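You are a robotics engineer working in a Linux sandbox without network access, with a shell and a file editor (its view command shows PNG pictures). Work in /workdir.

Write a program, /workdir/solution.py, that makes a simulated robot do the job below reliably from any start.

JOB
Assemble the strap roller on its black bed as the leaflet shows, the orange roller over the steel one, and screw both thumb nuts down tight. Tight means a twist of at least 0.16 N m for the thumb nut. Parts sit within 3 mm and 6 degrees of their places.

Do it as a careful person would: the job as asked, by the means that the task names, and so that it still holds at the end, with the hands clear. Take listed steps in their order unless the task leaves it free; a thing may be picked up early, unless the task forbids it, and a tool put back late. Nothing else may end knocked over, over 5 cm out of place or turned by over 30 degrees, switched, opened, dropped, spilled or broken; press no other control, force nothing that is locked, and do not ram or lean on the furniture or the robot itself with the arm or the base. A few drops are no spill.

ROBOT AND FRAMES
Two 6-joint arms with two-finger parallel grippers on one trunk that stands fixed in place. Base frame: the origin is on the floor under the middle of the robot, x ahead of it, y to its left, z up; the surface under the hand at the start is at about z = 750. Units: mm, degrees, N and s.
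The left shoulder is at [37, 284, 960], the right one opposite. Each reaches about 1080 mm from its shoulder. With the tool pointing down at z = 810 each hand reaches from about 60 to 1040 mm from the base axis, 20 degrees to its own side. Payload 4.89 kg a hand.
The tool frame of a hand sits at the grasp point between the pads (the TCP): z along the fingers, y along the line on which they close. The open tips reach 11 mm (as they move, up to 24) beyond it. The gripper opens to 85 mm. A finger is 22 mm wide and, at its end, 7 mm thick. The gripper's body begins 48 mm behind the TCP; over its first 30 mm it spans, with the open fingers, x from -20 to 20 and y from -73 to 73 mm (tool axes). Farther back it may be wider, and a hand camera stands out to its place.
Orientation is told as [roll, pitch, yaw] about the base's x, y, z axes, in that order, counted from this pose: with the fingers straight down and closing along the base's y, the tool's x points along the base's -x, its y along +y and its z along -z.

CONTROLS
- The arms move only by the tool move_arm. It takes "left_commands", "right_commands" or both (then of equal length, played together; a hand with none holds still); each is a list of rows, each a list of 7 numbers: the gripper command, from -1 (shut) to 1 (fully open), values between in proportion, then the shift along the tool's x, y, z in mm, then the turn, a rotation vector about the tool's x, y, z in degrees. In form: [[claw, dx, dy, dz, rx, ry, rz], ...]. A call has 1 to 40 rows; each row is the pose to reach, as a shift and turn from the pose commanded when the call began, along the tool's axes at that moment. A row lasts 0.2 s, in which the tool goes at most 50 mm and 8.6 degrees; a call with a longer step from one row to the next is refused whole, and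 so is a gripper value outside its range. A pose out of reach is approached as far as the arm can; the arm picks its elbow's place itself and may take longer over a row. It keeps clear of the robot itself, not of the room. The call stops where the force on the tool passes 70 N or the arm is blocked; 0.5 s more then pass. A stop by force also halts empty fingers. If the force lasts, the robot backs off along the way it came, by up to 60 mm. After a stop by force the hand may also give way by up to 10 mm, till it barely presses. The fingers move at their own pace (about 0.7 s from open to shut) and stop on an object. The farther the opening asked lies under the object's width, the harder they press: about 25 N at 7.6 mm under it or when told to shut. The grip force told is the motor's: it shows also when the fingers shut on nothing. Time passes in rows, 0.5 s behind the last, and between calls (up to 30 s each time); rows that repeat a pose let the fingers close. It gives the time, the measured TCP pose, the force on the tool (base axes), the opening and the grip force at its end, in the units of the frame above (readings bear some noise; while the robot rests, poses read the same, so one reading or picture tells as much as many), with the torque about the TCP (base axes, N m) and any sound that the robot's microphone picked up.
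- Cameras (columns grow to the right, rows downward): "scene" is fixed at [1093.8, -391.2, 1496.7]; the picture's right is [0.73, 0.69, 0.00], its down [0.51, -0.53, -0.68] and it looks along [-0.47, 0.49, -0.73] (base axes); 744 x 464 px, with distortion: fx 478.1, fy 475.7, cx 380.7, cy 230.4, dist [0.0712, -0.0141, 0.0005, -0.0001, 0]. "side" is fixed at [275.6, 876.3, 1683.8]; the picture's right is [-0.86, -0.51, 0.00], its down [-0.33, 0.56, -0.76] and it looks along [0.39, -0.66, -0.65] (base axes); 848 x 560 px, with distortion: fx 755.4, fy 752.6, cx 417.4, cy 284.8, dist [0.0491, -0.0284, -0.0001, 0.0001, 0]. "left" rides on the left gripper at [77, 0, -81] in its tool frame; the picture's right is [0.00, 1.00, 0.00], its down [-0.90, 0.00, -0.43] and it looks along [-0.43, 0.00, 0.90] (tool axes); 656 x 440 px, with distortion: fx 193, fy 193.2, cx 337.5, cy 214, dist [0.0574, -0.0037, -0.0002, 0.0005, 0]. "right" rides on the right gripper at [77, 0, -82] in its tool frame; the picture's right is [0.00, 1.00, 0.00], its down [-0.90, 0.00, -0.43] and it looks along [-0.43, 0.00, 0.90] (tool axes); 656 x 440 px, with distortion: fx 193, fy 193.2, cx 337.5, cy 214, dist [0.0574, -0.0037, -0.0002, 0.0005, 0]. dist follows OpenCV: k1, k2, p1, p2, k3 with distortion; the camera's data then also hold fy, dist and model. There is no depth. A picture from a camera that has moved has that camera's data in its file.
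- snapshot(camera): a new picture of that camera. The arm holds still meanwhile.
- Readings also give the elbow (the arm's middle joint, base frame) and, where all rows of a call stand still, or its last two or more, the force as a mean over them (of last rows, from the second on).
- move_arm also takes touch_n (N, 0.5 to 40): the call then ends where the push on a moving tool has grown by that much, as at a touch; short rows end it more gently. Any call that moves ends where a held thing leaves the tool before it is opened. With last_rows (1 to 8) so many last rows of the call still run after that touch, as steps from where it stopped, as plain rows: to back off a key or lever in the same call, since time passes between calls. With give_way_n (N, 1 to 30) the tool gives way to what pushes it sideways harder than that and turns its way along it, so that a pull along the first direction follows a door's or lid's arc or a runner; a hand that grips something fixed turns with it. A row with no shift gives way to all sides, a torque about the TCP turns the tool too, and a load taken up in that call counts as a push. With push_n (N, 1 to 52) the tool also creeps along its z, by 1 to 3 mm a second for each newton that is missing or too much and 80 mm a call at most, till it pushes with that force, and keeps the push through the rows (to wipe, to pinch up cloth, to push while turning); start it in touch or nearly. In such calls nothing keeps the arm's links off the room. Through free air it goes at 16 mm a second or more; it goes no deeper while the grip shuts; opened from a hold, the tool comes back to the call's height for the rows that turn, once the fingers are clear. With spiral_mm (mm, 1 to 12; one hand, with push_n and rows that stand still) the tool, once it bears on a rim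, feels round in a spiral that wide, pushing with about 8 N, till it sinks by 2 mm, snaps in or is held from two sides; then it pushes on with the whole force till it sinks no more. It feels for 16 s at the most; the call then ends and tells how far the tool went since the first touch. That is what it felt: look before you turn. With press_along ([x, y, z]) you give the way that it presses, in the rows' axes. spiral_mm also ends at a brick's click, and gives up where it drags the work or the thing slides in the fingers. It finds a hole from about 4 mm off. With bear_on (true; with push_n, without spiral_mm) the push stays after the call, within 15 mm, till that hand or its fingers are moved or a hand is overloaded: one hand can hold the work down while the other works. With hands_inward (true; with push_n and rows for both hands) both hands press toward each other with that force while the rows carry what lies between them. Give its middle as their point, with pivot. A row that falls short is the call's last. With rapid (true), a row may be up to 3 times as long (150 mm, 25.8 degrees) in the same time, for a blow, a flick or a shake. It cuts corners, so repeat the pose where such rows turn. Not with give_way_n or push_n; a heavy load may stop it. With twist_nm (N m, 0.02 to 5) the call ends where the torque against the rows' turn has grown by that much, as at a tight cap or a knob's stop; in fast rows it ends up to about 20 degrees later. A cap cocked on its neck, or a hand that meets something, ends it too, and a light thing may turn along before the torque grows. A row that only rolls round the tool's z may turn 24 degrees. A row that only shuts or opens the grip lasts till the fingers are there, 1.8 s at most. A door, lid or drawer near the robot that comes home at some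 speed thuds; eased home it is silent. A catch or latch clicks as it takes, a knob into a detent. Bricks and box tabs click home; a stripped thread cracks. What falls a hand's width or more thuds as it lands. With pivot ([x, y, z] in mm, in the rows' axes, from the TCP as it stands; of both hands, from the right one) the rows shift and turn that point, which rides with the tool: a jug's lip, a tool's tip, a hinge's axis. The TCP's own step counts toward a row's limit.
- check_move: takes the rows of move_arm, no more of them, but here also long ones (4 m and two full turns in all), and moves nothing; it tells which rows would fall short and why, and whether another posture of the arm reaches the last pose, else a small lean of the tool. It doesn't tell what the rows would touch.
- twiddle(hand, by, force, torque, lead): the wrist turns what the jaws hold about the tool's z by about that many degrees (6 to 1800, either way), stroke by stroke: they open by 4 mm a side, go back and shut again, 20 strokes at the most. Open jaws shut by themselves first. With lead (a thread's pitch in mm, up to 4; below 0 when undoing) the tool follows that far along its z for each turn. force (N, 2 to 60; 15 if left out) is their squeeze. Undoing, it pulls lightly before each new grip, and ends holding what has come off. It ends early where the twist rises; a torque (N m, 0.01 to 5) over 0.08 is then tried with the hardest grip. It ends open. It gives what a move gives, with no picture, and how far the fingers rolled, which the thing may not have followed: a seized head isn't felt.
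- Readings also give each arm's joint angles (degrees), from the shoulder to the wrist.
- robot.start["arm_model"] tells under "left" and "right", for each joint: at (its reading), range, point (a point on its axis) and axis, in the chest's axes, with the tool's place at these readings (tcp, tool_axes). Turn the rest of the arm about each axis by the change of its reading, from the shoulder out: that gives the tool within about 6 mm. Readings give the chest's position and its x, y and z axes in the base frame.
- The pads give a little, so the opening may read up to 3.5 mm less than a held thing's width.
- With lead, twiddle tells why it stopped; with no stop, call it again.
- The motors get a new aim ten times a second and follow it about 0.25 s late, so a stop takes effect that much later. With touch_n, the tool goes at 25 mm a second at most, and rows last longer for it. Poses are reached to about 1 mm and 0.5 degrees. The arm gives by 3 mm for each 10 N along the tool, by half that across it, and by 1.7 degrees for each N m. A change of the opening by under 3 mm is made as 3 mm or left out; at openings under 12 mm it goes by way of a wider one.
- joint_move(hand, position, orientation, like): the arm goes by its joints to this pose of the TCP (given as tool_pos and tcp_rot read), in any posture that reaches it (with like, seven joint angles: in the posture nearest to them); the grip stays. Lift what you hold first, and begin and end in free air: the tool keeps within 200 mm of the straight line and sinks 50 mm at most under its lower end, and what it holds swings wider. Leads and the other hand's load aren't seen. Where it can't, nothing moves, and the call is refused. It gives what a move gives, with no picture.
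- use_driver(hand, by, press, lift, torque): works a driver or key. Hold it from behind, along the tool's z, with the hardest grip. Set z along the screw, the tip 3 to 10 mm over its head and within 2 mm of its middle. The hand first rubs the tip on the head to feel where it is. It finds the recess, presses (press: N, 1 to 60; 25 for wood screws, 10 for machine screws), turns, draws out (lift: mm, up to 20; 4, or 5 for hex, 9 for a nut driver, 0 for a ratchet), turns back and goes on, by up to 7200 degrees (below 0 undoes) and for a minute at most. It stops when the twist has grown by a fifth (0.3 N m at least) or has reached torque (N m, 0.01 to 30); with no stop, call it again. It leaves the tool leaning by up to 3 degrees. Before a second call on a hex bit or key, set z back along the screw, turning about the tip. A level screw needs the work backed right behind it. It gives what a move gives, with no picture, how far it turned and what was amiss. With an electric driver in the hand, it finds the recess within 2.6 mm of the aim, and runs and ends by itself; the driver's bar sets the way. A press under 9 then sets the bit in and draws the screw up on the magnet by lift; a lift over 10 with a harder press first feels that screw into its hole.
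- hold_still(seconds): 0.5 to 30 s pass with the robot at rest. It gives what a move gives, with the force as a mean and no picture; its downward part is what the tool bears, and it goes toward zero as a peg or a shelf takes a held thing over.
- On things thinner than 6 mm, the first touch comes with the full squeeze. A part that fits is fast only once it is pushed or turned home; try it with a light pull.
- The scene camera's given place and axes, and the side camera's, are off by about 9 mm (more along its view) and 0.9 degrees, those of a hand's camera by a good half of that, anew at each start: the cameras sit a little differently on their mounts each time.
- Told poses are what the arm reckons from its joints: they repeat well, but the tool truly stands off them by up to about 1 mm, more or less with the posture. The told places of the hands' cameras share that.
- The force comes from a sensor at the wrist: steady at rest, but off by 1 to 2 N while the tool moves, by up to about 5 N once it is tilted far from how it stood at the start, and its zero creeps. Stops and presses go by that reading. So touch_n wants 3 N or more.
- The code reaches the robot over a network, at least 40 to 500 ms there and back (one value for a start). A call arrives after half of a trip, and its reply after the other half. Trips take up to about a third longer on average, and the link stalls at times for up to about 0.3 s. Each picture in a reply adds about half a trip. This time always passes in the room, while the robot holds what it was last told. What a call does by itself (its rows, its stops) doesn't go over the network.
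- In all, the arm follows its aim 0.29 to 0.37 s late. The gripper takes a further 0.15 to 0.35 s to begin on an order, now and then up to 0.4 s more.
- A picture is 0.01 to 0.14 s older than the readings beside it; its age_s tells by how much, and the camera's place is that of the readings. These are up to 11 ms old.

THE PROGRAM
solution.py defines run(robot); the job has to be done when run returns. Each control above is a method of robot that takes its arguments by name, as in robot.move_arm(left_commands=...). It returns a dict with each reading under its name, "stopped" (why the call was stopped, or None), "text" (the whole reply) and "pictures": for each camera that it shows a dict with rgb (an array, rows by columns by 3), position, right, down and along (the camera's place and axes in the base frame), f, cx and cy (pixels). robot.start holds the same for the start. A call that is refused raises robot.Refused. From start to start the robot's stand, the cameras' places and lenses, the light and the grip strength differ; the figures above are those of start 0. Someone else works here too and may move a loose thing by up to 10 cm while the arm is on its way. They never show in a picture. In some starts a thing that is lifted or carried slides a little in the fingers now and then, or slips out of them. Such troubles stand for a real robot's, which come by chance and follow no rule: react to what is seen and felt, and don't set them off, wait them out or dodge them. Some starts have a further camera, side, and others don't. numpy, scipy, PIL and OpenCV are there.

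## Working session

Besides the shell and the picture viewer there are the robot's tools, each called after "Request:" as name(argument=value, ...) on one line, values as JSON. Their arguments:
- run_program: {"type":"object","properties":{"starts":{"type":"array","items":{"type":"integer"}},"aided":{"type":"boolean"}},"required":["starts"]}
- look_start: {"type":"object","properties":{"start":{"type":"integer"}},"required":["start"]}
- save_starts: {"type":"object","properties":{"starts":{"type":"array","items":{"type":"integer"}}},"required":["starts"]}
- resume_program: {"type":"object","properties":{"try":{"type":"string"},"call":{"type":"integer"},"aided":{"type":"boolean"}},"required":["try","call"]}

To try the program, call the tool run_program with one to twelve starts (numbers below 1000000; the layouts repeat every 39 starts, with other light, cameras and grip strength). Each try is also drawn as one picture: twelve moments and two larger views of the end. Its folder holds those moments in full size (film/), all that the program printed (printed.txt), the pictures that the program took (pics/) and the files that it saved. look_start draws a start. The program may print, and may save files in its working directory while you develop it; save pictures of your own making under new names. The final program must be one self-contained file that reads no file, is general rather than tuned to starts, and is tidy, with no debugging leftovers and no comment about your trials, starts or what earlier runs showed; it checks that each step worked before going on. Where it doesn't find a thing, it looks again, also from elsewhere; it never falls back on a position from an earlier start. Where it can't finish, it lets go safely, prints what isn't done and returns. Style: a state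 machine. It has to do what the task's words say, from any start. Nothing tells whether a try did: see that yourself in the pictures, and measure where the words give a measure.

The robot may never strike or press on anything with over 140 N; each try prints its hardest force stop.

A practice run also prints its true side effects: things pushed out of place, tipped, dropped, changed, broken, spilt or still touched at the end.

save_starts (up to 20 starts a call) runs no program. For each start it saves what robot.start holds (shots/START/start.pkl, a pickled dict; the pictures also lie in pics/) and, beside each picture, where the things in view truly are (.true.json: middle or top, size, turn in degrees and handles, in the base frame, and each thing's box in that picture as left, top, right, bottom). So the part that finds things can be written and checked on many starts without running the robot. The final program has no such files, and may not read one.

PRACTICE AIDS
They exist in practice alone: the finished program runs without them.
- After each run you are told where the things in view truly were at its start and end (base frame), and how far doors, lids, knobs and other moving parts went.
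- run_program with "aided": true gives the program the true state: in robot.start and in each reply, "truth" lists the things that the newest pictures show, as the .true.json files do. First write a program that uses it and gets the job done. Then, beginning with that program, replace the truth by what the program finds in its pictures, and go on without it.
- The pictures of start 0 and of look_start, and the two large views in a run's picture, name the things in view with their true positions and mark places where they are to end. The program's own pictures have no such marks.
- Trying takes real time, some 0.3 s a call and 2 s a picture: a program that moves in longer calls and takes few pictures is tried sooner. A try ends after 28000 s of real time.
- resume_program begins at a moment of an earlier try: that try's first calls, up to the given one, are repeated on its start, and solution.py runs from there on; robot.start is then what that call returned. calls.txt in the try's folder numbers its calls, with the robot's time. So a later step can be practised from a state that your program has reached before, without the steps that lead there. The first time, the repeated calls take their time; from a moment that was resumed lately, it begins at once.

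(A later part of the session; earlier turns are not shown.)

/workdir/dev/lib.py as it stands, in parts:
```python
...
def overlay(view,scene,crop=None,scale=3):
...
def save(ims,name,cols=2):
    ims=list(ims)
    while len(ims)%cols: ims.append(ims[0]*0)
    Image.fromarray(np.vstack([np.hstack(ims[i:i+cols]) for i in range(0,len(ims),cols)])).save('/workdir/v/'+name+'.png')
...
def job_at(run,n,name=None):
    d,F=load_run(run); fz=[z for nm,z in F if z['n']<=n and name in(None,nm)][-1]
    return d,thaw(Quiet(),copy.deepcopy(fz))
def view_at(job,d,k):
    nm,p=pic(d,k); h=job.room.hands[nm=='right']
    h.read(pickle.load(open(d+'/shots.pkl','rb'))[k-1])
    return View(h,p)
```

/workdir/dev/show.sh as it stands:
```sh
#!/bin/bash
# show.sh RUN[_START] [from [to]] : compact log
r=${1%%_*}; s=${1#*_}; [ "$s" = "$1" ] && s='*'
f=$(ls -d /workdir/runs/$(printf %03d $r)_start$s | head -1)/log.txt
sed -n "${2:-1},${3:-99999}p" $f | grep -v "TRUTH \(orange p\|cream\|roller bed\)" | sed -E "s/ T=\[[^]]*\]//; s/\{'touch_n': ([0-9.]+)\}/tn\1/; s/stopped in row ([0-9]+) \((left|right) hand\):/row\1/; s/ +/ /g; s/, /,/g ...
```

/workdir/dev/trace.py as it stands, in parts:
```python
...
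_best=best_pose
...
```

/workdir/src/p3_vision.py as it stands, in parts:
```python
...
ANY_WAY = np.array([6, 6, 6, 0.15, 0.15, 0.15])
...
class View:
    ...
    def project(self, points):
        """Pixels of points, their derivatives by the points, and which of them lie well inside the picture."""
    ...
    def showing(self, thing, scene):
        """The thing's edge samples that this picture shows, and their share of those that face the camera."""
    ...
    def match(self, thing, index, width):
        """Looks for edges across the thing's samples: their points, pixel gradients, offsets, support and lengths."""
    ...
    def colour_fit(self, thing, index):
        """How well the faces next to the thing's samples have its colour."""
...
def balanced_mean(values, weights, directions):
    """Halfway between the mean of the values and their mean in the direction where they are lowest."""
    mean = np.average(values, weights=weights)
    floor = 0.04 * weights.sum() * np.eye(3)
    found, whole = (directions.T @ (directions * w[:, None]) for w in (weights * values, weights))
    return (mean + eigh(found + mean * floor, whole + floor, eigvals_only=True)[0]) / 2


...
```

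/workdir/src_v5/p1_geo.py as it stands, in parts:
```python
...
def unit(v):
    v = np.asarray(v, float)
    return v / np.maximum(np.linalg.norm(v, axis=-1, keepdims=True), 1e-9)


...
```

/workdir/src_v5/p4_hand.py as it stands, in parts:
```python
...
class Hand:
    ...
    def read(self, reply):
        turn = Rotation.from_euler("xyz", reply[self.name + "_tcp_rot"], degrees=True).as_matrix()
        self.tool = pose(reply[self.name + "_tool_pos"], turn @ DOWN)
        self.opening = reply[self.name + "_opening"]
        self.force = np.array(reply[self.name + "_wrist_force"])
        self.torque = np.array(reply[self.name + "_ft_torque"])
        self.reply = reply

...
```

```bash
cd /workdir && brief(){ grep -E "^==|PLAN|TROUBLE|INJECT|TRUTH $2|Not done|nowhere|Traceback|Error" runs/021_start$1/log.txt | awk "/$3/{f=1} f" | cut -c1-150; }; brief 23 bridge "== choose .bridge" | head -60;  brief 27 strap "== choose .strap" | head -90
```

```text
== choose [bridge bar] #326 t=717.6
  PLAN bridge bar left w24.0 cost 0.9 lean 0 0 seat=True target [ 772.11  105.38  895.93 -180.      0.08    0.07] 0.1s
== approach [bridge bar] #326 t=717.6
== make_room [bridge bar] #330 t=726.5
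== grasp [bridge bar] #330 t=726.5
== carry [bridge bar] #333 t=733.3
== align [bridge bar] #334 t=738.5
      TRUTH bridge bar (772.0, 65.0, 939.0) -90.0 0
  INJECT drop bridge [ 772.42   90.39  940.79 -179.99    0.03    0.25]
  TROUBLE Trouble('the part has left the fingers')
== recover [bridge bar] #339 t=743.9
== choose [bridge bar] #341 t=747.0
== search [bridge bar] #341 t=747.0
      TRUTH bridge bar (831.0, 93.0, 780.0) -91.0 180
== choose [bridge bar] #359 t=786.2
  PLAN none bridge bar
== drag [bridge bar] #359 t=786.2
== choose [bridge bar] #363 t=816.7
== search [bridge bar] #363 t=816.7
      TRUTH bridge bar (832.0, 58.0, 780.0) -90.0 180
== choose [bridge bar] #372 t=834.4
  PLAN none bridge bar
== drag [bridge bar] #372 t=834.4
== choose [bridge bar] #376 t=861.2
== search [bridge bar] #376 t=861.2
      TRUTH bridge bar (831.0, 24.0, 780.0) -90.0 180
== choose [bridge bar] #385 t=880.5
  PLAN none bridge bar
== drag [bridge bar] #385 t=880.5
== choose [bridge bar] #389 t=907.1
== search [bridge bar] #389 t=907.1
      TRUTH bridge bar (832.0, 57.0, 780.0) -90.0 180
== choose [bridge bar] #398 t=924.4
  PLAN none bridge bar
== drag [bridge bar] #398 t=924.4
== choose [bridge bar] #402 t=951.3
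== search [bridge bar] #402 t=951.3
      TRUTH bridge bar (832.0, 23.0, 780.0) -90.0 180
== choose [bridge bar] #411 t=970.6
  PLAN none bridge bar
== drag [bridge bar] #411 t=970.6
== choose [bridge bar] #415 t=999.9
== search [bridge bar] #415 t=999.9
      TRUTH bridge bar (819.0, -3.0, 780.0) -91.0 180
== choose [bridge bar] #424 t=1013.5
  PLAN none bridge bar
== drag [bridge bar] #424 t=1013.5
== choose [bridge bar] #428 t=1041.8
== search [bridge bar] #428 t=1041.8
      TRUTH bridge bar (821.0, -10.0, 780.0) -91.0 180
== choose [bridge bar] #438 t=1063.3
  PLAN none bridge bar
== drag [bridge bar] #438 t=1063.3
== choose [bridge bar] #443 t=1092.8
== search [bridge bar] #443 t=1092.8
== choose [bridge bar] #453 t=1113.6
  PLAN none bridge bar
== drag [bridge bar] #453 t=1113.6
== choose [bridge bar] #458 t=1141.8
== search [bridge bar] #458 t=1141.8
== choose [strap guide] #484 t=1223.2
  PLAN strap guide right w52.0 cost 1.6 lean 7 7 seat=True target [779.31 155.08 822.78   0.01   0.01  -0.42] 0.2s
== approach [strap guide] #484 t=1223.2
== make_room [strap guide] #489 t=1234.2
== grasp [strap guide] #489 t=1234.2
== carry [strap guide] #492 t=1242.5
  INJECT drop guide [780.32  62.49 889.54  -0.58   1.35  21.33]
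  TROUBLE Trouble('the part has left the fingers')
== recover [strap guide] #495 t=1250.3
== choose [strap guide] #497 t=1253.8
== search [strap guide] #497 t=1253.8
      TRUTH strap guide (709.0, 28.0, 763.0) 0.0 90
== choose [strap guide] #516 t=1294.3
  PLAN none strap guide
== drag [strap guide] #516 t=1294.3
== choose [strap guide] #520 t=1318.8
== search [strap guide] #520 t=1318.8
      TRUTH strap guide (708.0, 63.0, 763.0) 0.0 90
== choose [strap guide] #529 t=1336.4
  PLAN none strap guide
== drag [strap guide] #529 t=1336.4
== choose [strap guide] #533 t=1357.4
== search [strap guide] #533 t=1357.4
      TRUTH strap guide (709.0, 98.0, 763.0) 0.0 90
== choose [strap guide] #542 t=1375.0
  PLAN none strap guide
== drag [strap guide] #542 t=1375.0
== choose [strap guide] #546 t=1395.6
== search [strap guide] #546 t=1395.6
      TRUTH strap guide (709.0, 133.0, 763.0) 0.0 90
== choose [strap guide] #555 t=1413.2
  PLAN none strap guide
== drag [strap guide] #555 t=1413.2
== choose [strap guide] #559 t=1434.4
== search [strap guide] #559 t=1434.4
      TRUTH strap guide (709.0, 167.0, 763.0) 0.0 90
== choose [strap guide] #568 t=1452.1
  PLAN none strap guide
== drag [strap guide] #568 t=1452.1
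== choose [strap guide] #572 t=1473.6
== search [strap guide] #572 t=1473.6
      TRUTH strap guide (709.0, 201.0, 763.0) 0.0 90
== choose [strap guide] #581 t=1491.2
  PLAN none strap guide
== drag [strap guide] #581 t=1491.2
== choose [strap guide] #585 t=1512.4
== search [strap guide] #585 t=1512.4
      TRUTH strap guide (709.0, 236.0, 763.0) 0.0 90
== choose [strap guide] #594 t=1530.1
  PLAN none strap guide
== drag [strap guide] #594 t=1530.1
== choose [strap guide] #598 t=1550.8
== search [strap guide] #598 t=1550.8
      TRUTH strap guide (709.0, 269.0, 763.0) 0.0 90
== choose [strap guide] #607 t=1568.4
  PLAN none strap guide
== drag [strap guide] #607 t=1568.4
== choose [strap guide] #611 t=1591.1
== search [strap guide] #611 t=1591.1
      TRUTH strap guide (708.0, 303.0, 763.0) 0.0 90
== choose [strap guide] #620 t=1608.8
  PLAN none strap guide
== drag [strap guide] #620 t=1608.8
== choose [strap guide] #624 t=1632.0
== finish [strap guide] #624 t=1632.0
Not done: strap guide
```

```bash
cd /workdir && awk '/== choose \[right pressure pad\] #378/{f=1} f' runs/021_start22/log.txt | grep -E "==|best|pic" | cut -c1-150 | head -24; grep -E "TROUBLE" -B6 runs/021_start26/log.txt | grep -E "==|TROUBLE|INJ|best|TRUTH" | cut -c1-150
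```

```text
== choose [right pressure pad] #378 t=851.9
== approach [right pressure pad] #378 t=851.9
    #381 pic 89 left [682.5, 166.7, 813.5] [1.1, -0.1, 1.9]
      best pad of 1 ev=0.41 [653.9  209.6  755.62  86.94  27.42  27.43] d=[ 0.1  -0.43 -0.06 -0.   -0.    1.21]
== choose [right pressure pad] #381 t=865.4
== search [right pressure pad] #381 t=865.4
    #384 pic 90 left [657.4, 189.8, 893.1] [0.6, 0.7, 0.0]
    #387 pic 91 left [609.5, 209.6, 887.3] [0.9, -0.7, 1.0]
    #390 pic 92 left [657.3, 230.1, 893.2] [-0.9, -0.3, -0.3]
      best pad of 10 ev=0.70 [653.78 210.17 755.69  87.17  26.38  26.39] 
      best pad of 4 none
      best pad of 4 ev=0.70 [ 653.95  210.25  756.01  -29.19  106.64 -108.01] 
== choose [right pressure pad] #390 t=886.1
== approach [right pressure pad] #390 t=886.1
    #393 pic 93 left [682.5, 167.2, 813.4] [0.3, 0.0, 1.6]
      best pad of 1 ev=0.39 [654.37 209.6  755.61  87.19  26.3   26.32] d=[ 0.6  -0.57 -0.08 -0.   -0.   -0.1 ]
== choose [right pressure pad] #393 t=903.2
== search [right pressure pad] #393 t=903.2
    #396 pic 94 left [657.6, 189.6, 892.9] [0.8, 0.6, -0.4]
    #399 pic 95 left [610.0, 209.8, 887.1] [1.1, -0.2, 1.1]
    #402 pic 96 left [657.4, 230.8, 893.2] [-1.2, -0.2, -0.4]
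      best pad of 10 ev=0.71 [653.77 210.23 755.55  87.16  26.42  26.43] 
      best pad of 4 none
      best pad of 5 ev=0.70 [653.99 210.16 755.71  84.02  23.29  27.54] 
== carry [left pressure pad] #134 t=319.0
  TROUBLE Trouble('the part has left the fingers')
== carry [right pressure pad] #208 t=494.0
  INJECT drop pad [746.58 -50.98 845.09   0.14  -0.33   0.15]
  TROUBLE Trouble('the part has left the fingers')
  INJECT drop bridge [ 705.33 -190.66  803.64 -179.91    0.12    0.12]
  TROUBLE Trouble('the part has left the fingers')
== carry [left thumb nut] #308 t=736.0
  INJECT drop nut [ 813.04 -218.71  824.21   -0.16    0.01   78.14]
  TROUBLE Trouble('the part has left the fingers')
== grasp [left thumb nut] #340 t=828.0
  TROUBLE Trouble('the fingers did not close on the part')
  INJECT drop nut [ 811.6  -183.06  802.9    11.18  121.73  121.86]
  TROUBLE Trouble('the part has left the fingers')
      TRUTH brass pressure pad (772.0, 12.0, 876.0) -90.0 0
      TRUTH steel roller (772.0, 54.0, 825.0) 180.0 90
      TRUTH bridge bar (771.0, 54.0, 896.0) -90.0 0
      TRUTH thumb nut (772.0, -6.0, 916.0) 156.0 0
      best bed of 1 ev=0.56 [759.54  55.09 774.6   -0.02  -0.06  -0.35] d=[-0.33 -0.45  0.07 -0.03 -0.03 -0.01]
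      best nut of 3 ev=0.72 [773.63  -6.12 913.58  -0.07   0.41 139.75] d=[ 2.19 -0.55  2.56 -0.32  0.13 20.09]
  TROUBLE Trouble('the part is not home')
== make_room [left thumb nut] #556 t=1538.5
== grasp [left thumb nut] #556 t=1538.5
  TROUBLE Trouble('the part is stuck')
== grasp [strap guide] #590 t=1621.3
== carry [strap guide] #593 t=1629.6
  TROUBLE Trouble('the part has left the fingers')
```

```bash
cd /workdir && n=$(grep -n "== choose \[right thumb nut\]" runs/021_start26/log.txt | head -1 | cut -d: -f1); W=190 dev/show.sh 21_26 $n | grep -v "n=15\|n=2 " | head -150
```

```text
== choose [right thumb nut] #399 t=1016.3
 PLAN none right thumb nut
== drag [right thumb nut] #399 t=1016.3
 #400 t=1030.4 move r n=13 p=[825.8,-209.1,853.0] r=[-0.1,0.1,-0.1] F=[-0.3,0.5,1.2] o=0.0 
 #401 t=1034.1 move r n=13 tn5.0 p=[825.9,-208.9,825.3] r=[-0.1,0.1,-0.1] F=[-0.3,0.5,0.5] o=0.0 row13 TOUCH
 #402 t=1037.4 move r n=12 {'push_n': 7.0,'press_along': [-0.0,-0.0,1.0]} p=[810.3,-180.0,825.6] r=[-0.3,-0.2,-0.1] F=[1.6,-2.5,8.1] o=0.0 
 #403 t=1039.3 move r n=5 p=[808.4,-178.5,870.9] r=[-0.1,0.1,-0.1] F=[-0.5,0.3,-0.1] o=0.0 
== choose [right thumb nut] #403 t=1039.3
== search [right thumb nut] #403 t=1039.3
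 #404 t=1043.9 move r n=18 p=[823.1,-219.8,902.1] r=[0.1,-9.8,100.1] F=[-0.2,0.6,0.3] o=85.2 
 #406 pic 76 right [823.1,-219.8,902.2] [-0.3,0.4,0.3]
 TRUTH thumb nut (811.0,-183.0,788.0) 169.0 90
 #407 t=1050.1 move r n=17 p=[796.8,-205.2,898.5] r=[0.0,-20.0,0.2] F=[0.5,-1.5,-0.2] o=85.2 
 #409 pic 77 right [796.9,-205.1,898.7] [0.6,-1.9,0.0]
 #410 t=1056.2 move r n=17 p=[824.7,-202.4,902.3] r=[3.7,-8.1,-100.5] F=[-0.4,0.1,-0.6] o=85.2 
 #412 pic 78 right [824.5,-202.7,902.7] [-0.3,0.1,-0.4]
 best nut of 10 ev=0.52 [ 811.69 -182.07 788.73 11.13 121.76 121.89] 
 best nut of 4 none
 best nut of 10 ev=0.52 [ 811.81 -181.9 788.34 -63.92 67.39 56.29] 
== choose [right thumb nut] #412 t=1057.5
 PLAN right thumb nut right w17.0 cost 29.4 lean 0 0 seat=False target [ 709.84 -188.7 789.19 -0.02 -127.22 -127.31] 30.7s
== approach [right thumb nut] #412 t=1057.5
 #413 t=1092.2 move r n=17 p=[807.0,-181.5,861.0] r=[0.1,0.0,-10.5] F=[-0.7,0.3,0.6] o=26.8 
 #415 pic 79 right [807.0,-181.6,861.2] [-0.8,0.2,0.8]
 best nut of 3 ev=0.45 [ 811.98 -182.54 788.7 11.18 121.73 121.86] d=[ 0.29 -0.47 -0.03 0. -0. -0.05]
 best nut of 1 ev=0.44 [ 811.99 -182.54 788.7 11.18 121.73 121.86] d=[ 0.01 -0. -0. 0. -0. 0. ]
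 best guide of 1 ev=0.66 [ 730.01 -325.89 797.92 -0.09 0.09 89.94] d=[-0.09 -0.62 0.03 -0. 0. -0.04]
 #416 t=1095.1 move r n=1 p=[807.4,-182.5,861.0] r=[0.1,0.0,-10.6] F=[0.2,0.3,0.1] o=26.8 
== make_room [right thumb nut] #416 t=1095.1
== grasp [right thumb nut] #416 t=1095.1
 #417 t=1098.9 move r n=14 tn5.0 p=[807.7,-182.2,805.9] r=[0.1,0.0,-10.6] F=[0.1,0.3,-0.1] o=26.8 
 #419 t=1102.1 move r n=3 tn15.0 p=[807.4,-182.3,820.4] r=[0.1,0.0,-10.6] F=[0.0,-0.4,-0.7] o=16.8 
 INJECT drop nut [ 811.6 -183.06 802.9 11.18 121.73 121.86]
 TROUBLE Trouble('the part has left the fingers')
right thumb nut: the part has left the fingers
== recover [right thumb nut] #421 t=1105.1
 #423 t=1108.6 move r n=6 p=[807.2,-182.2,875.8] r=[0.1,0.0,-10.6] F=[-0.8,-0.5,0.1] o=23.5 
== choose [right thumb nut] #423 t=1108.6
== search [right thumb nut] #423 t=1108.6
 #424 t=1111.9 move r n=12 p=[803.3,-179.3,935.7] r=[0.2,-0.2,-70.0] F=[-0.8,0.1,0.7] o=84.8 
 #426 pic 80 right [803.2,-179.0,935.9] [-0.5,0.2,0.5]
 TRUTH brass pressure pad (772.0,13.0,876.0) -90.0 1
 TRUTH thumb nut (811.0,-184.0,788.0) 170.0 90
 #427 t=1117.2 move r n=13 p=[745.7,-178.5,925.5] r=[0.0,-20.4,0.0] F=[-0.1,-1.7,0.0] o=84.8 
 #429 pic 81 right [745.7,-178.4,925.4] [-0.2,-1.6,0.0]
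 #430 t=1122.5 move r n=13 p=[795.1,-184.8,935.7] r=[-0.1,-0.1,70.1] F=[-0.3,-0.3,0.2] o=84.8 
 #432 pic 82 right [795.1,-184.8,935.8] [-0.4,-0.6,0.1]
 best nut of 10 ev=0.43 [ 811.51 -183.31 788.96 9.57 122.6 122.7 ] 
 best nut of 4 ev=0.08 [770.61 -5.94 910.02 0.77 -3.62 0.42] 
 best nut of 10 ev=0.44 [ 811.85 -183.15 787.85 -39.28 -107.88 -114.02] 
 #433 t=1131.1 move r n=8 p=[806.7,-184.7,884.8] r=[-0.2,-10.0,100.1] F=[-1.0,-0.3,-0.2] o=84.8 
 #435 pic 83 right [806.8,-184.6,885.0] [-0.7,-0.1,-0.1]
 #436 t=1137.1 move r n=17 p=[782.3,-179.3,898.6] r=[0.1,-20.2,0.1] F=[0.5,-1.8,-0.5] o=84.8 
 #438 pic 84 right [782.2,-179.2,898.7] [0.5,-2.0,-0.7]
 #439 t=1143.2 move r n=17 p=[818.1,-174.8,902.3] r=[0.1,-10.0,-100.1] F=[-1.2,0.0,-0.2] o=84.8 
 #441 pic 85 right [818.2,-174.7,902.4] [-1.1,-0.2,-0.3]
 best nut of 10 ev=0.49 [ 811.58 -183.19 788.66 9.61 122.57 122.69] 
 best nut of 4 ev=0.08 [770.61 -5.94 910.02 0.77 -3.62 0.42] 
 best nut of 10 ev=0.49 [ 811.68 -183.07 788.26 -53.05 -95.65 -104.34] 
== choose [right thumb nut] #441 t=1144.5
 PLAN right thumb nut right w17.0 cost 29.4 lean 0 0 seat=False target [ 709.84 -188.7 789.19 -0.02 -127.22 -127.31] 26.9s
== approach [right thumb nut] #441 t=1144.5
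 #442 t=1179.2 move r n=17 p=[807.0,-182.7,860.6] r=[0.2,-0.2,-9.1] F=[-0.4,0.2,0.7] o=26.8 
 #444 pic 86 right [807.1,-182.8,860.7] [-0.2,0.3,0.6]
 best nut of 3 ev=0.48 [ 810.83 -183.61 788.66 10.79 121.94 122.07] d=[-0.75 -0.42 0. 0. -0. -1.16]
 best nut of 1 ev=0.48 [ 810.71 -183.59 788.66 10.81 121.93 122.06] d=[-0.11 0.02 0. 0. -0. -0.01]
 best guide of 1 ev=0.65 [ 730.05 -325.79 797.93 -0.09 0.09 90.03] d=[-0.05 -0.53 0.03 -0. 0. 0.05]
 #445 t=1182.2 move r n=1 p=[806.2,-183.2,860.6] r=[0.2,-0.3,-10.3] F=[-0.6,0.5,0.4] o=26.8 
== make_room [right thumb nut] #445 t=1182.2
== grasp [right thumb nut] #445 t=1182.2
 #446 t=1185.9 move r n=14 tn5.0 p=[806.6,-183.2,805.8] r=[0.2,-0.2,-10.3] F=[-0.6,-0.7,0.2] o=26.8 
 #448 t=1189.6 move r n=5 tn15.0 p=[806.0,-182.9,830.6] r=[0.2,-0.2,-10.3] F=[0.1,0.1,-1.1] o=16.8 
== carry [right thumb nut] #448 t=1189.6
 #449 t=1192.2 move r n=8 p=[745.5,-189.4,822.2] r=[0.1,-0.2,-0.2] F=[-0.3,0.2,-0.3] o=16.8 
== align [right thumb nut] #449 t=1192.2
 #451 pic 87 right [745.5,-189.3,822.1] [-0.1,0.2,-0.1]
 TRUTH thumb nut (750.0,-190.0,804.0) -180.0 90
 best nut of 1 ev=0.49 [ -4.73 0.03 17.65 -90.26 0.7 -0.2 ] d=[-0.46 0.03 0.29 -0.4 0.1 -0.37]
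 best nut of 3 ev=0.53 [ -6.22 0.08 19.1 -90.1 3.04 2.12] d=[-1.95 0.08 1.75 -0.26 3.06 -0.38]
 #452 t=1196.3 move r n=7 p=[705.0,-189.1,810.8] r=[0.1,-0.3,-0.2] F=[-0.7,-0.4,-0.5] o=16.8 
 #453 t=1197.4 move r n=1 p=[705.0,-189.1,810.7] r=[0.1,-0.2,-0.2] F=[-0.8,-0.8,-0.7] o=16.8 
 settled err [-0.02 -0.48 -0.11 0.32 0.1 0.36]
== lower [right thumb nut] #453 t=1197.4
 #454 t=1199.4 move r n=5 tn5.0 p=[705.4,-189.0,805.9] r=[0.1,-0.2,-0.2] F=[-0.3,-0.6,1.4] o=16.8 row5 TOUCH
 height -0.92 off [ 0.35 -0.25 -0.92 0.32 0.1 0.36]
== release [right thumb nut] #454 t=1199.4
 #456 t=1203.1 move r n=6 p=[704.9,-189.2,861.1] r=[-0.4,-0.5,-0.7] F=[-0.3,-0.4,-0.1] o=26.5 
== choose [right thumb nut] #456 t=1203.1
== search [right thumb nut] #456 t=1203.1
 #457 t=1208.7 move r n=23 p=[707.3,-199.8,901.5] r=[-0.2,-10.0,100.0] F=[-0.6,0.4,-0.1] o=85.2 
 #459 pic 88 right [707.4,-199.8,901.6] [-0.4,0.5,-0.4]
 TRUTH thumb nut (710.0,-190.0,788.0) 180.0 90
 #460 t=1214.7 move r n=17 p=[680.8,-185.4,897.8] r=[0.1,-19.9,0.0] F=[0.9,-1.8,-0.3] o=85.2 
 #462 pic 89 right [680.8,-185.5,897.7] [0.8,-1.7,-0.6]
 #463 t=1220.8 move r n=17 p=[716.0,-180.4,901.4] r=[0.2,-10.1,-100.0] F=[0.1,-0.5,-0.8] o=85.2 
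 #465 pic 90 right [716.0,-180.4,901.5] [0.0,-0.5,-0.8]
 best nut of 10 ev=0.51 [ 710.2 -189.24 788.74 1.27 -126.62 -126.74] 
 best nut of 4 none
 best nut of 1 ev=0.54 [ 710.17 -188.98 788.25 -45.96 -92.42 -94.83] 
== choose [right thumb nut] #465 t=1222.1
 PLAN right thumb nut right w29.0 cost 19.6 lean 45 45 seat=False target [ 709.84 -188.7 783.19 -0.05 0.01 -89.99] 6.1s
== approach [right thumb nut] #465 t=1222.1
 #466 t=1240.3 move r n=33 p=[709.0,-134.2,841.2] r=[-0.1,44.9,91.1] F=[0.9,-3.0,0.6] o=45.2 
 #468 pic 91 right [709.0,-134.2,841.4] [0.9,-3.0,0.6]
 best nut of 3 ev=0.61 [ 710.3 -187.96 788.7 0.84 126.86 126.98] d=[ 0.1 1.29 -0.05 -0. -0. -1.91]
 best nut of 1 ev=0.62 [ 710.29 -187.95 788.69 0.89 126.84 126.96] d=[-0.01 0.01 -0. -0. -0. -0.04]
 best guide of 1 ev=0.72 [ 730.77 -324.52 797.91 -0.09 0.09 89.57] d=[ 0.66 0.74 0.02 -0. -0. -0.41]
 #469 t=1243.2 move r n=1 p=[710.9,-133.1,841.5] r=[-0.2,44.8,89.3] F=[0.8,-2.2,-0.5] o=45.2 
== make_room [right thumb nut] #469 t=1243.2
== grasp [right thumb nut] #469 t=1243.2
 #470 t=1247.0 move r n=14 tn5.0 p=[710.4,-172.3,803.0] r=[-0.1,44.9,89.3] F=[1.1,-2.5,-0.2] o=45.2 
 #472 t=1250.8 move r n=5 tn15.0 p=[710.5,-172.4,828.2] r=[-0.2,44.8,89.2] F=[1.6,-3.1,-0.1] o=27.5 
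== carry [right thumb nut] #472 t=1250.8
 #473 t=1255.8 move r n=20 p=[716.0,-189.1,815.8] r=[0.0,-44.9,0.1] F=[2.0,-3.2,-1.0] o=27.5 
== align [right thumb nut] #473 t=1255.8
 #475 pic 92 right [716.0,-189.1,815.8] [2.1,-3.1,-0.8]
 TRUTH thumb nut (730.0,-189.0,799.0) 157.0 1
 best nut of 1 ev=0.39 [ 0.55 0.15 21.1 102.17 -101.02 -39.75] d=[-0.42 0.15 -0.15 -0.24 -1.68 0.84]
 best nut of 3 ev=0.47 [ 0.36 -1.05 19.51 105.51 -105.58 -35.63] d=[-0.6 -1.05 -1.74 -0.04 -7.56 0.08]
== replan [right thumb nut] #475 t=1257.1
 PLAN none right thumb nut
== set_down [right thumb nut] #475 t=1257.1
 #476 t=1260.7 move r n=9 p=[696.8,-80.1,823.1] r=[-0.1,-44.9,0.1] F=[1.3,-3.9,-0.8] o=27.5 
 #477 t=1264.0 move r n=14 tn5.0 p=[696.9,-79.9,799.3] r=[0.1,-45.2,0.0] F=[2.0,-2.8,0.3] o=27.5 row13 TOUCH
== release [right thumb nut] #477 t=1264.0
 #479 t=1267.9 move r n=6 p=[657.4,-80.3,837.9] r=[0.0,-45.2,0.0] F=[3.1,-2.8,-0.1] o=38.8 
== choose [right thumb nut] #479 t=1267.9
== search [right thumb nut] #479 t=1267.9
 #480 t=1272.8 move r n=20 p=[708.3,-91.7,897.9] r=[0.0,-10.0,99.9] F=[0.4,-0.2,0.7] o=85.2 
 #482 pic 93 right [708.2,-91.7,898.1] [0.0,-0.1,0.6]
 TRUTH thumb nut (712.0,-81.0,782.0) 157.0 0
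 #483 t=1278.9 move r n=17 p=[681.2,-76.2,894.5] r=[-0.2,-20.0,0.2] F=[0.6,-2.2,-0.4] o=85.2 
 #485 pic 94 right [681.3,-76.2,894.6] [0.4,-2.3,-0.2]
 #486 t=1285.0 move r n=17 p=[716.2,-72.4,898.7] r=[0.3,-10.0,-100.0] F=[0.7,-1.2,-0.2] o=85.2 
 #488 pic 95 right [716.3,-72.5,898.7] [0.5,-1.2,-0.1]
 best nut of 10 ev=0.52 [712.16 -80.41 782.87 -0.02 -0.03 20.07] 
 best nut of 4 ev=0.06 [770.66 -6.13 910.99 1.54 1.31 0.95] 
 best nut of 2 ev=0.53 [ 712.68 -80.1 782.6 4.47 1.98 -139.52] 
== choose [right thumb nut] #488 t=1286.2
 PLAN right thumb nut right w29.0 cost 0.9 lean 0 0 seat=True target [771.17 -5.93 911.01 -0.02 -0.03 120.1 ] 0.3s
== approach [right thumb nut] #488 t=1286.2
 #489 t=1297.6 move r n=27 p=[712.4,-80.2,860.8] r=[0.0,-0.2,20.1] F=[-0.2,-0.6,-0.3] o=45.2 
 #491 pic 96 right [712.3,-80.2,860.6] [-0.7,-0.4,-0.2]
 best nut of 3 ev=0.70 [712.79 -80.29 782.8 -0.03 -0.03 20.17] d=[ 0.63 0.12 -0.07 -0. -0. 0.1 ]
 best nut of 1 ev=0.70 [712.82 -80.3 782.79 -0.03 -0.04 20.28] d=[ 0.03 -0.01 -0.01 -0. -0. 0.11]
 #492 t=1300.5 move r n=1 p=[712.7,-81.0,859.8] r=[-0.1,-0.2,20.1] F=[-0.5,-0.9,0.4] o=45.2 
== make_room [right thumb nut] #492 t=1300.5
== grasp [right thumb nut] #492 t=1300.5
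 #493 t=1304.2 move r n=14 tn5.0 p=[713.1,-80.5,804.8] r=[-0.1,-0.2,20.1] F=[-0.2,-1.2,-0.1] o=45.2 
 #495 t=1308.5 move r n=5 tn15.0 p=[713.0,-80.7,829.8] r=[-0.1,-0.2,20.1] F=[0.5,-0.4,-0.4] o=30.0 
```

```bash
cd /workdir && n=$(grep -n "== grasp \[right thumb nut\] #492" runs/021_start26/log.txt | head -1 | cut -d: -f1); W=230 dev/show.sh 21_26 $n | grep -v "n=15 p\|n=2 " | head -130
```

```text
== grasp [right thumb nut] #492 t=1300.5
 #493 t=1304.2 move r n=14 tn5.0 p=[713.1,-80.5,804.8] r=[-0.1,-0.2,20.1] F=[-0.2,-1.2,-0.1] o=45.2 
 #495 t=1308.5 move r n=5 tn15.0 p=[713.0,-80.7,829.8] r=[-0.1,-0.2,20.1] F=[0.5,-0.4,-0.4] o=30.0 
== carry [right thumb nut] #495 t=1308.5
== align [right thumb nut] #496 t=1312.5
 #498 pic 97 right [805.8,14.1,965.4] [0.7,-1.1,-0.4]
 TRUTH thumb nut (805.0,13.0,943.0) 167.0 1
 best nut of 1 ev=0.60 [ -0.13 -0.23 22.58 -127.58 -126.97 -0.15] d=[-0.43 -0.23 0.28 0.04 -0.23 -0.2 ]
 best nut of 3 ev=0.62 [ -2.37 -0.17 25.11 125.66 125.31 3.99] d=[-2.67 -0.17 2.81 0.02 -3.76 -0.09]
 best bed of 1 ev=0.57 [759.87 55.59 774.54 0.01 -0.02 -0.29] d=[ 0.74 0.52 0.02 0. 0.01 -0.39]
 #499 t=1316.9 move r n=7 p=[771.4,-5.8,954.0] r=[-0.2,-0.1,29.5] F=[0.2,-0.9,-0.8] o=30.0 
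 #500 t=1318.0 move r n=1 p=[771.3,-5.8,953.9] r=[-0.2,-0.1,29.5] F=[0.2,-0.9,-0.7] o=30.0 
 settled err [ 0.05 -0.36 0.29 -0.17 -0.25 0.11]
== lower [right thumb nut] #500 t=1318.0
 #501 t=1320.1 move r n=10 tn5.0 p=[771.4,-5.8,948.7] r=[-0.2,-0.2,29.5] F=[0.3,-0.2,0.1] o=30.0 row6 TOUCH
 height 15.09 off [ 0.28 -0.4 15.09 -0.12 -0.34 0.11]
== lower [right thumb nut] #501 t=1320.1
 #502 t=1321.7 move r n=7 tn5.0 p=[772.0,-5.6,947.5] r=[-0.2,-0.3,29.5] F=[0.9,0.4,-1.5] o=30.0 row4 TOUCH
 height 13.89 off [ 0.92 -0.18 13.89 -0.07 -0.42 0.11]
== feel [right thumb nut] #502 t=1321.7
 TEXT spin: [180.0,-170.0] | the right tool went since the first touch: [3.6,1.6,-9.3] | row2 it sank and bears again,or is held from two sides; the commanded pose is now the measured one
 #504 t=1338.4 move r n=1 p=[774.9,-4.0,932.1] r=[0.1,0.0,29.0] F=[3.8,0.7,-1.9] o=29.5 
 height -1.51 off [ 3.66 1.46 -1.51 0.05 -0.02 -0.39]
== lower [right thumb nut] #504 t=1338.4
 height -1.51 off [ 3.66 1.46 -1.51 0.05 -0.02 -0.29]
== run_down [right thumb nut] #505 t=1339.8
 #506 t=1340.9 move r n=1 {'twist_nm': 0.12} p=[774.9,-4.0,932.1] r=[0.1,-0.1,29.1] F=[3.4,1.0,2.0] o=29.5 
 height -2.71 off [ 3.66 1.46 -1.51 0.05 -0.02 -0.29]
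== tighten [right thumb nut] #508 t=1344.3
 #509 t=1398.1 twid r n=0 {'by': 720.0,'lead': 1.25,'torque': 0.26} p=[772.3,-5.8,930.3] r=[0.0,-0.5,-0.8] F=[0.2,-0.8,-0.2] o=43.5 
 TEXT fingers rolled: 720.0 | strokes: 6
 height -3.31 off [0. 0. 0. 0. 0. 0.]
== release [right thumb nut] #509 t=1398.1
 #511 t=1401.9 move r n=6 p=[771.7,-6.2,984.9] r=[0.0,-0.5,-0.8] F=[0.6,-0.6,-0.9] o=38.8 
== check [right thumb nut] #511 t=1401.9
 #513 pic 98 right [771.7,-6.2,984.9] [0.3,-0.4,-1.0]
 TRUTH brass pressure pad (772.0,12.0,876.0) -90.0 0
 TRUTH steel roller (772.0,54.0,825.0) 180.0 90
 TRUTH bridge bar (771.0,54.0,896.0) -90.0 0
 TRUTH thumb nut (772.0,-6.0,916.0) 156.0 0
 best bed of 1 ev=0.56 [759.54 55.09 774.6 -0.02 -0.06 -0.35] d=[-0.33 -0.45 0.07 -0.03 -0.03 -0.01]
 best nut of 3 ev=0.72 [773.63 -6.12 913.58 -0.07 0.41 139.75] d=[ 2.19 -0.55 2.56 -0.32 0.13 20.09]
 TROUBLE Trouble('the part is not home')
right thumb nut: the part is not home
== recover [right thumb nut] #513 t=1403.2
 #515 t=1407.4 move r n=6 p=[771.5,-6.1,1040.0] r=[0.0,-0.5,-0.8] F=[0.5,-1.3,-0.8] o=38.8 
== choose [right thumb nut] #515 t=1407.4
== search [right thumb nut] #515 t=1407.4
 #516 t=1412.0 move r n=18 p=[767.0,2.3,991.6] r=[-0.1,-10.1,99.9] F=[-0.4,0.0,-0.1] o=85.2 
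 #518 pic 99 right [767.1,2.4,991.7] [0.2,-0.2,0.0]
 #519 t=1418.0 move r n=17 p=[769.1,-2.0,992.3] r=[0.4,-19.9,-0.3] F=[0.3,-1.7,-0.3] o=85.2 
 #521 pic 100 right [768.9,-1.9,992.2] [0.7,-1.7,-0.3]
 #522 t=1424.1 move r n=17 p=[775.8,-16.0,991.6] r=[-0.1,-10.1,-100.1] F=[-0.1,-0.7,-0.3] o=85.2 
 #524 pic 101 right [775.8,-16.0,991.5] [-0.1,-0.7,-0.3]
 best nut of 0 none
 best nut of 4 ev=0.62 [771.67 -5.91 916.82 0.66 0.59 -4.05] 
 best nut of 0 none
== choose [right thumb nut] #524 t=1425.4
 PLAN right thumb nut right w29.0 cost 0.9 lean 1 0 seat=True target [771.03 -5.93 911.14 -0.07 -0.01 119.65] 0.1s
== approach [right thumb nut] #524 t=1425.4
 #525 t=1434.7 move r n=21 p=[772.2,-7.0,993.9] r=[1.0,0.2,25.7] F=[0.3,-1.0,0.5] o=45.2 
 #527 pic 102 right [772.2,-7.0,993.9] [0.0,-0.8,0.3]
 best nut of 3 ev=0.75 [771.95 -6.04 916.77 0.68 0.56 -9.24] d=[ 0.29 -0.13 -0.05 -0. -0. -5.19]
 best nut of 1 ev=0.75 [771.93 -6.06 916.76 0.68 0.56 -9.89] d=[-0.02 -0.02 -0.01 -0. -0. -0.64]
== make_room [right thumb nut] #528 t=1437.8
== grasp [right thumb nut] #528 t=1437.8
 #529 t=1441.6 move r n=14 tn5.0 p=[771.8,-6.1,938.6] r=[1.0,0.2,20.5] F=[-0.1,0.4,-0.8] o=45.2 
== lower [right thumb nut] #530 t=1444.0
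 height 5.33 off [ 0.24 0.01 5.33 0.04 -0.09 -0. ]
== run_down [right thumb nut] #531 t=1445.3
 #532 t=1447.6 move r n=7 {'twist_nm': 0.12} p=[771.6,-6.4,937.3] r=[-0.9,0.1,-129.5] F=[-0.9,0.1,0.6] o=30.0 
 #534 t=1452.9 move r n=13 p=[771.9,-6.4,936.2] r=[-0.7,-0.6,170.5] F=[-0.3,-0.4,-0.2] o=38.0 
 #536 t=1458.5 move r n=13 {'twist_nm': 0.12} p=[771.7,-6.3,935.2] r=[-0.8,0.3,-129.6] F=[0.2,-0.6,-0.5] o=27.5 
 #538 t=1463.5 move r n=13 p=[771.9,-6.1,935.7] r=[-0.9,-0.9,170.7] F=[0.0,-1.0,-0.6] o=38.0 
 #540 t=1469.0 move r n=13 {'twist_nm': 0.12} p=[771.8,-6.4,934.1] r=[-0.8,0.5,-129.4] F=[0.3,-0.7,-0.6] o=27.5 
 #542 t=1474.0 move r n=13 p=[771.7,-6.4,933.7] r=[-0.5,-0.9,170.7] F=[-0.3,-0.5,-0.3] o=38.0 
 #544 t=1478.8 move r n=8 {'twist_nm': 0.12} p=[772.2,-6.2,933.3] r=[0.9,0.6,-9.2] F=[2.5,2.5,-0.9] o=29.2 
 #546 t=1481.7 move r n=1 p=[771.2,-6.5,933.4] r=[0.7,0.8,-9.3] F=[0.5,-0.1,-0.9] o=38.0 
 height 0.33 off [ 0.24 0.01 5.33 0.04 -0.09 -0. ]
== tighten [right thumb nut] #546 t=1481.7
 #547 t=1522.3 twid r n=0 {'by': 814.66,'lead': 1.25,'torque': 0.26} p=[771.6,-6.1,932.6] r=[0.3,1.5,-80.1] F=[0.0,-0.2,-0.9] o=42.0 the twist at the wrist rose to the torque asked for
 TEXT fingers rolled: 437.0 | strokes: 5 | stopped: the twist at the wrist rose to the torque asked for
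 height -0.47 off [0. 0. 0. 0. 0. 0.]
== release [right thumb nut] #547 t=1522.3
 #549 t=1525.8 move r n=6 p=[771.5,-7.6,987.7] r=[0.3,1.5,-80.1] F=[-0.3,-0.6,-1.2] o=39.2 
== check [right thumb nut] #549 t=1525.8
 #551 pic 103 right [771.4,-7.6,987.6] [0.1,-0.6,-1.1]
 TRUTH thumb nut (772.0,-7.0,911.0) 168.0 0
 TRUTH thumb nut (772.0,115.0,911.0) -39.0 0
 best bed of 1 ev=0.68 [759.32 55.26 774.53 -0.03 -0.11 0.12] d=[-0.21 0.17 -0.07 -0.01 -0.06 0.48]
 best nut of 3 ev=0.67 [771.58 -6.87 911.13 0.47 -0.42 120.77] d=[-0.23 -1.22 -0.01 -0.17 -0.45 10.01]
 CHECK right thumb nut off [ 0.55 -1. -0.02 0.51 0.21 1.14] seated True
== choose [left thumb nut] #551 t=1527.1
 PLAN left thumb nut left w29.0 cost 1.0 lean 0 0 seat=True target [770.93 116.36 911.02 -0.11 -0.06 90.12] 0.1s
== approach [left thumb nut] #551 t=1527.1
 #553 t=1535.3 move l n=13 p=[772.3,116.8,988.6] r=[-0.3,-0.1,-19.8] F=[0.0,1.4,0.0] o=44.8 
 #555 pic 104 left [772.0,117.3,988.2] [0.0,1.1,0.1]
 best nut of 3 ev=0.64 [772.97 114.92 911.05 -0.33 0.45 154.44] d=[ 0.62 -0.78 0.04 -0.05 0.13 24.5 ]
 best nut of 1 ev=0.64 [772.97 114.89 911.06 -0.33 0.45 154.98] d=[-0. -0.03 0. -0. -0. 0.54]
== make_room [left thumb nut] #556 t=1538.5
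== grasp [left thumb nut] #556 t=1538.5
 #557 t=1542.3 move l n=14 tn5.0 p=[772.7,115.7,933.7] r=[-0.3,-0.2,-25.6] F=[0.5,1.3,0.5] o=44.8 
 #559 t=1545.7 move l n=5 tn15.0 p=[772.2,115.2,933.9] r=[-0.5,-0.1,-25.1] F=[-0.2,0.4,2.1] o=29.2 row4 TOUCH
 TROUBLE Trouble('the part is stuck')
left thumb nut: the part is stuck
== recover [left thumb nut] #559 t=1545.7
 #561 t=1549.4 move l n=6 p=[772.5,116.7,988.3] r=[-0.1,-0.3,-25.6] F=[0.4,1.0,-0.7] o=34.0 
== choose [left thumb nut] #561 t=1549.4
== search [left thumb nut] #561 t=1549.4
 #562 t=1554.6 move l n=21 p=[769.2,121.5,985.9] r=[0.2,-9.9,99.9] F=[0.1,1.0,0.3] o=85.2 
 #564 pic 105 left [769.3,121.5,986.0] [0.1,1.1,0.3]
 TRUTH thumb nut (772.0,-6.0,911.0) 168.0 0
 #565 t=1560.7 move l n=17 p=[767.6,116.3,986.4] r=[0.0,-20.0,0.0] F=[0.6,0.8,-0.2] o=85.2 
 #567 pic 106 left [767.5,116.3,986.2] [0.5,1.1,-0.6]
 #568 t=1566.7 move l n=17 p=[773.2,106.3,985.6] r=[-0.1,-10.1,-100.0] F=[0.5,1.8,-0.3] o=85.2 
 #570 pic 107 left [773.3,106.1,985.8] [0.6,1.9,-0.2]
 best nut of 1 ev=0.14 [818.27 108.46 789. 54.02 88.95 89.02] 
 best nut of 4 ev=0.68 [771.91 115.31 912.53 0.1 -0.19 3.08] 
 best nut of 5 ev=0.17 [ 801.4 119.46 892.39 -98.71 -116.51 60.15] 
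== choose [left thumb nut] #570 t=1568.0
 PLAN left thumb nut left w29.0 cost 1.0 lean 0 0 seat=True target [770.93 116.36 911.02 -0.11 -0.06 90.12] 0.1s
== approach [left thumb nut] #570 t=1568.0
 #571 t=1577.3 move l n=13 p=[772.0,114.5,990.1] r=[-0.1,0.0,-26.9] F=[0.2,0.9,-0.4] o=45.2 
 #573 pic 108 left [772.0,114.6,990.0] [0.3,1.1,-0.4]
 best nut of 3 ev=0.66 [772.23 115.46 912.52 0.09 -0.19 3.88] d=[ 0.31 0.15 -0.01 -0. 0. 0.79]
 best nut of 1 ev=0.64 [772.24 115.46 912.51 0.09 -0.19 4.06] d=[ 0.01 -0.01 -0. -0. 0. 0.18]
 #574 t=1580.2 move l n=1 p=[772.0,114.6,990.0] r=[-0.1,0.0,-26.0] F=[0.3,1.0,-0.1] o=45.2 
== make_room [left thumb nut] #574 t=1580.2
== grasp [left thumb nut] #574 t=1580.2
 #575 t=1584.0 move l n=14 tn5.0 p=[771.5,114.6,934.9] r=[-0.1,0.0,-26.0] F=[0.5,1.1,0.0] o=45.2 
```

```bash
cd /workdir && cat > dev/t32.py <<'E'
exec(open('dev/t24.py').read().split("if __name__")[0])
ims=[]
for spec in sys.argv[1:]:
    run,n,ks=spec.split(':'); n=int(n)
    d,job=job_at(run,n,'approach'); rm=job.room; part=job.part
    for k in ks.split(','):
        v=view_at(job,d,int(k))
        sc,P=_best(part,[part.pose],[v],rm.things,ANY_WAY/6); keep=part.pose; part.pose=P
        idx,share=v.showing(part,rm.things)
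        _,g,_,sup,ln=v.match(part,idx,0.8)
        u=v.project(P[None,:3,3])[0][0].astype(int); c=(u[0]-35,u[1]-35,u[0]+35,u[1]+35)
        print(run,k,round(sc,2),'share',round(share,2),len(idx),'edges %.2f'%balanced_mean(sup/(sup+.15),ln,unit(g)),'colour %.2f'%v.colour_fit(part,idx),v.image[u[1],u[0]])
        ims+= [overlay(v,[],c,5),overlay(v,rm.things,c,5)]; part.pose=keep
save(ims,'a',4)
E
python3 dev/t32.py 21_26:441:83,84,85,86 21_26:488:93,94 21_22:390:90,93
```

```text
21_26 83 0.49 share 1.0 120 edges 0.49 colour 0.87 [154.41 124.13  63.22]
21_26 84 0.44 share 0.97 116 edges 0.44 colour 0.77 [236.45 207.68 115.43]
21_26 85 0.7 share 0.93 99 edges 0.70 colour 0.95 [173.99 133.69  44.39]
21_26 86 0.46 share 0.92 97 edges 0.46 colour 0.90 [251.93 225.76 134.37]
21_26 93 0.23 share 1.0 100 edges 0.43 colour 0.14 [252.36 249.75 240.52]
21_26 94 0.65 share 1.0 100 edges 0.65 colour 0.95 [161.54 124.62  41.47]
21_22 90 0.75 share 0.74 75 edges 0.75 colour 0.96 [84.99 61.65 12.99]
21_22 93 0.37 share 0.86 66 edges 0.68 colour 0.15 [203.53 237.14 254.28]
```

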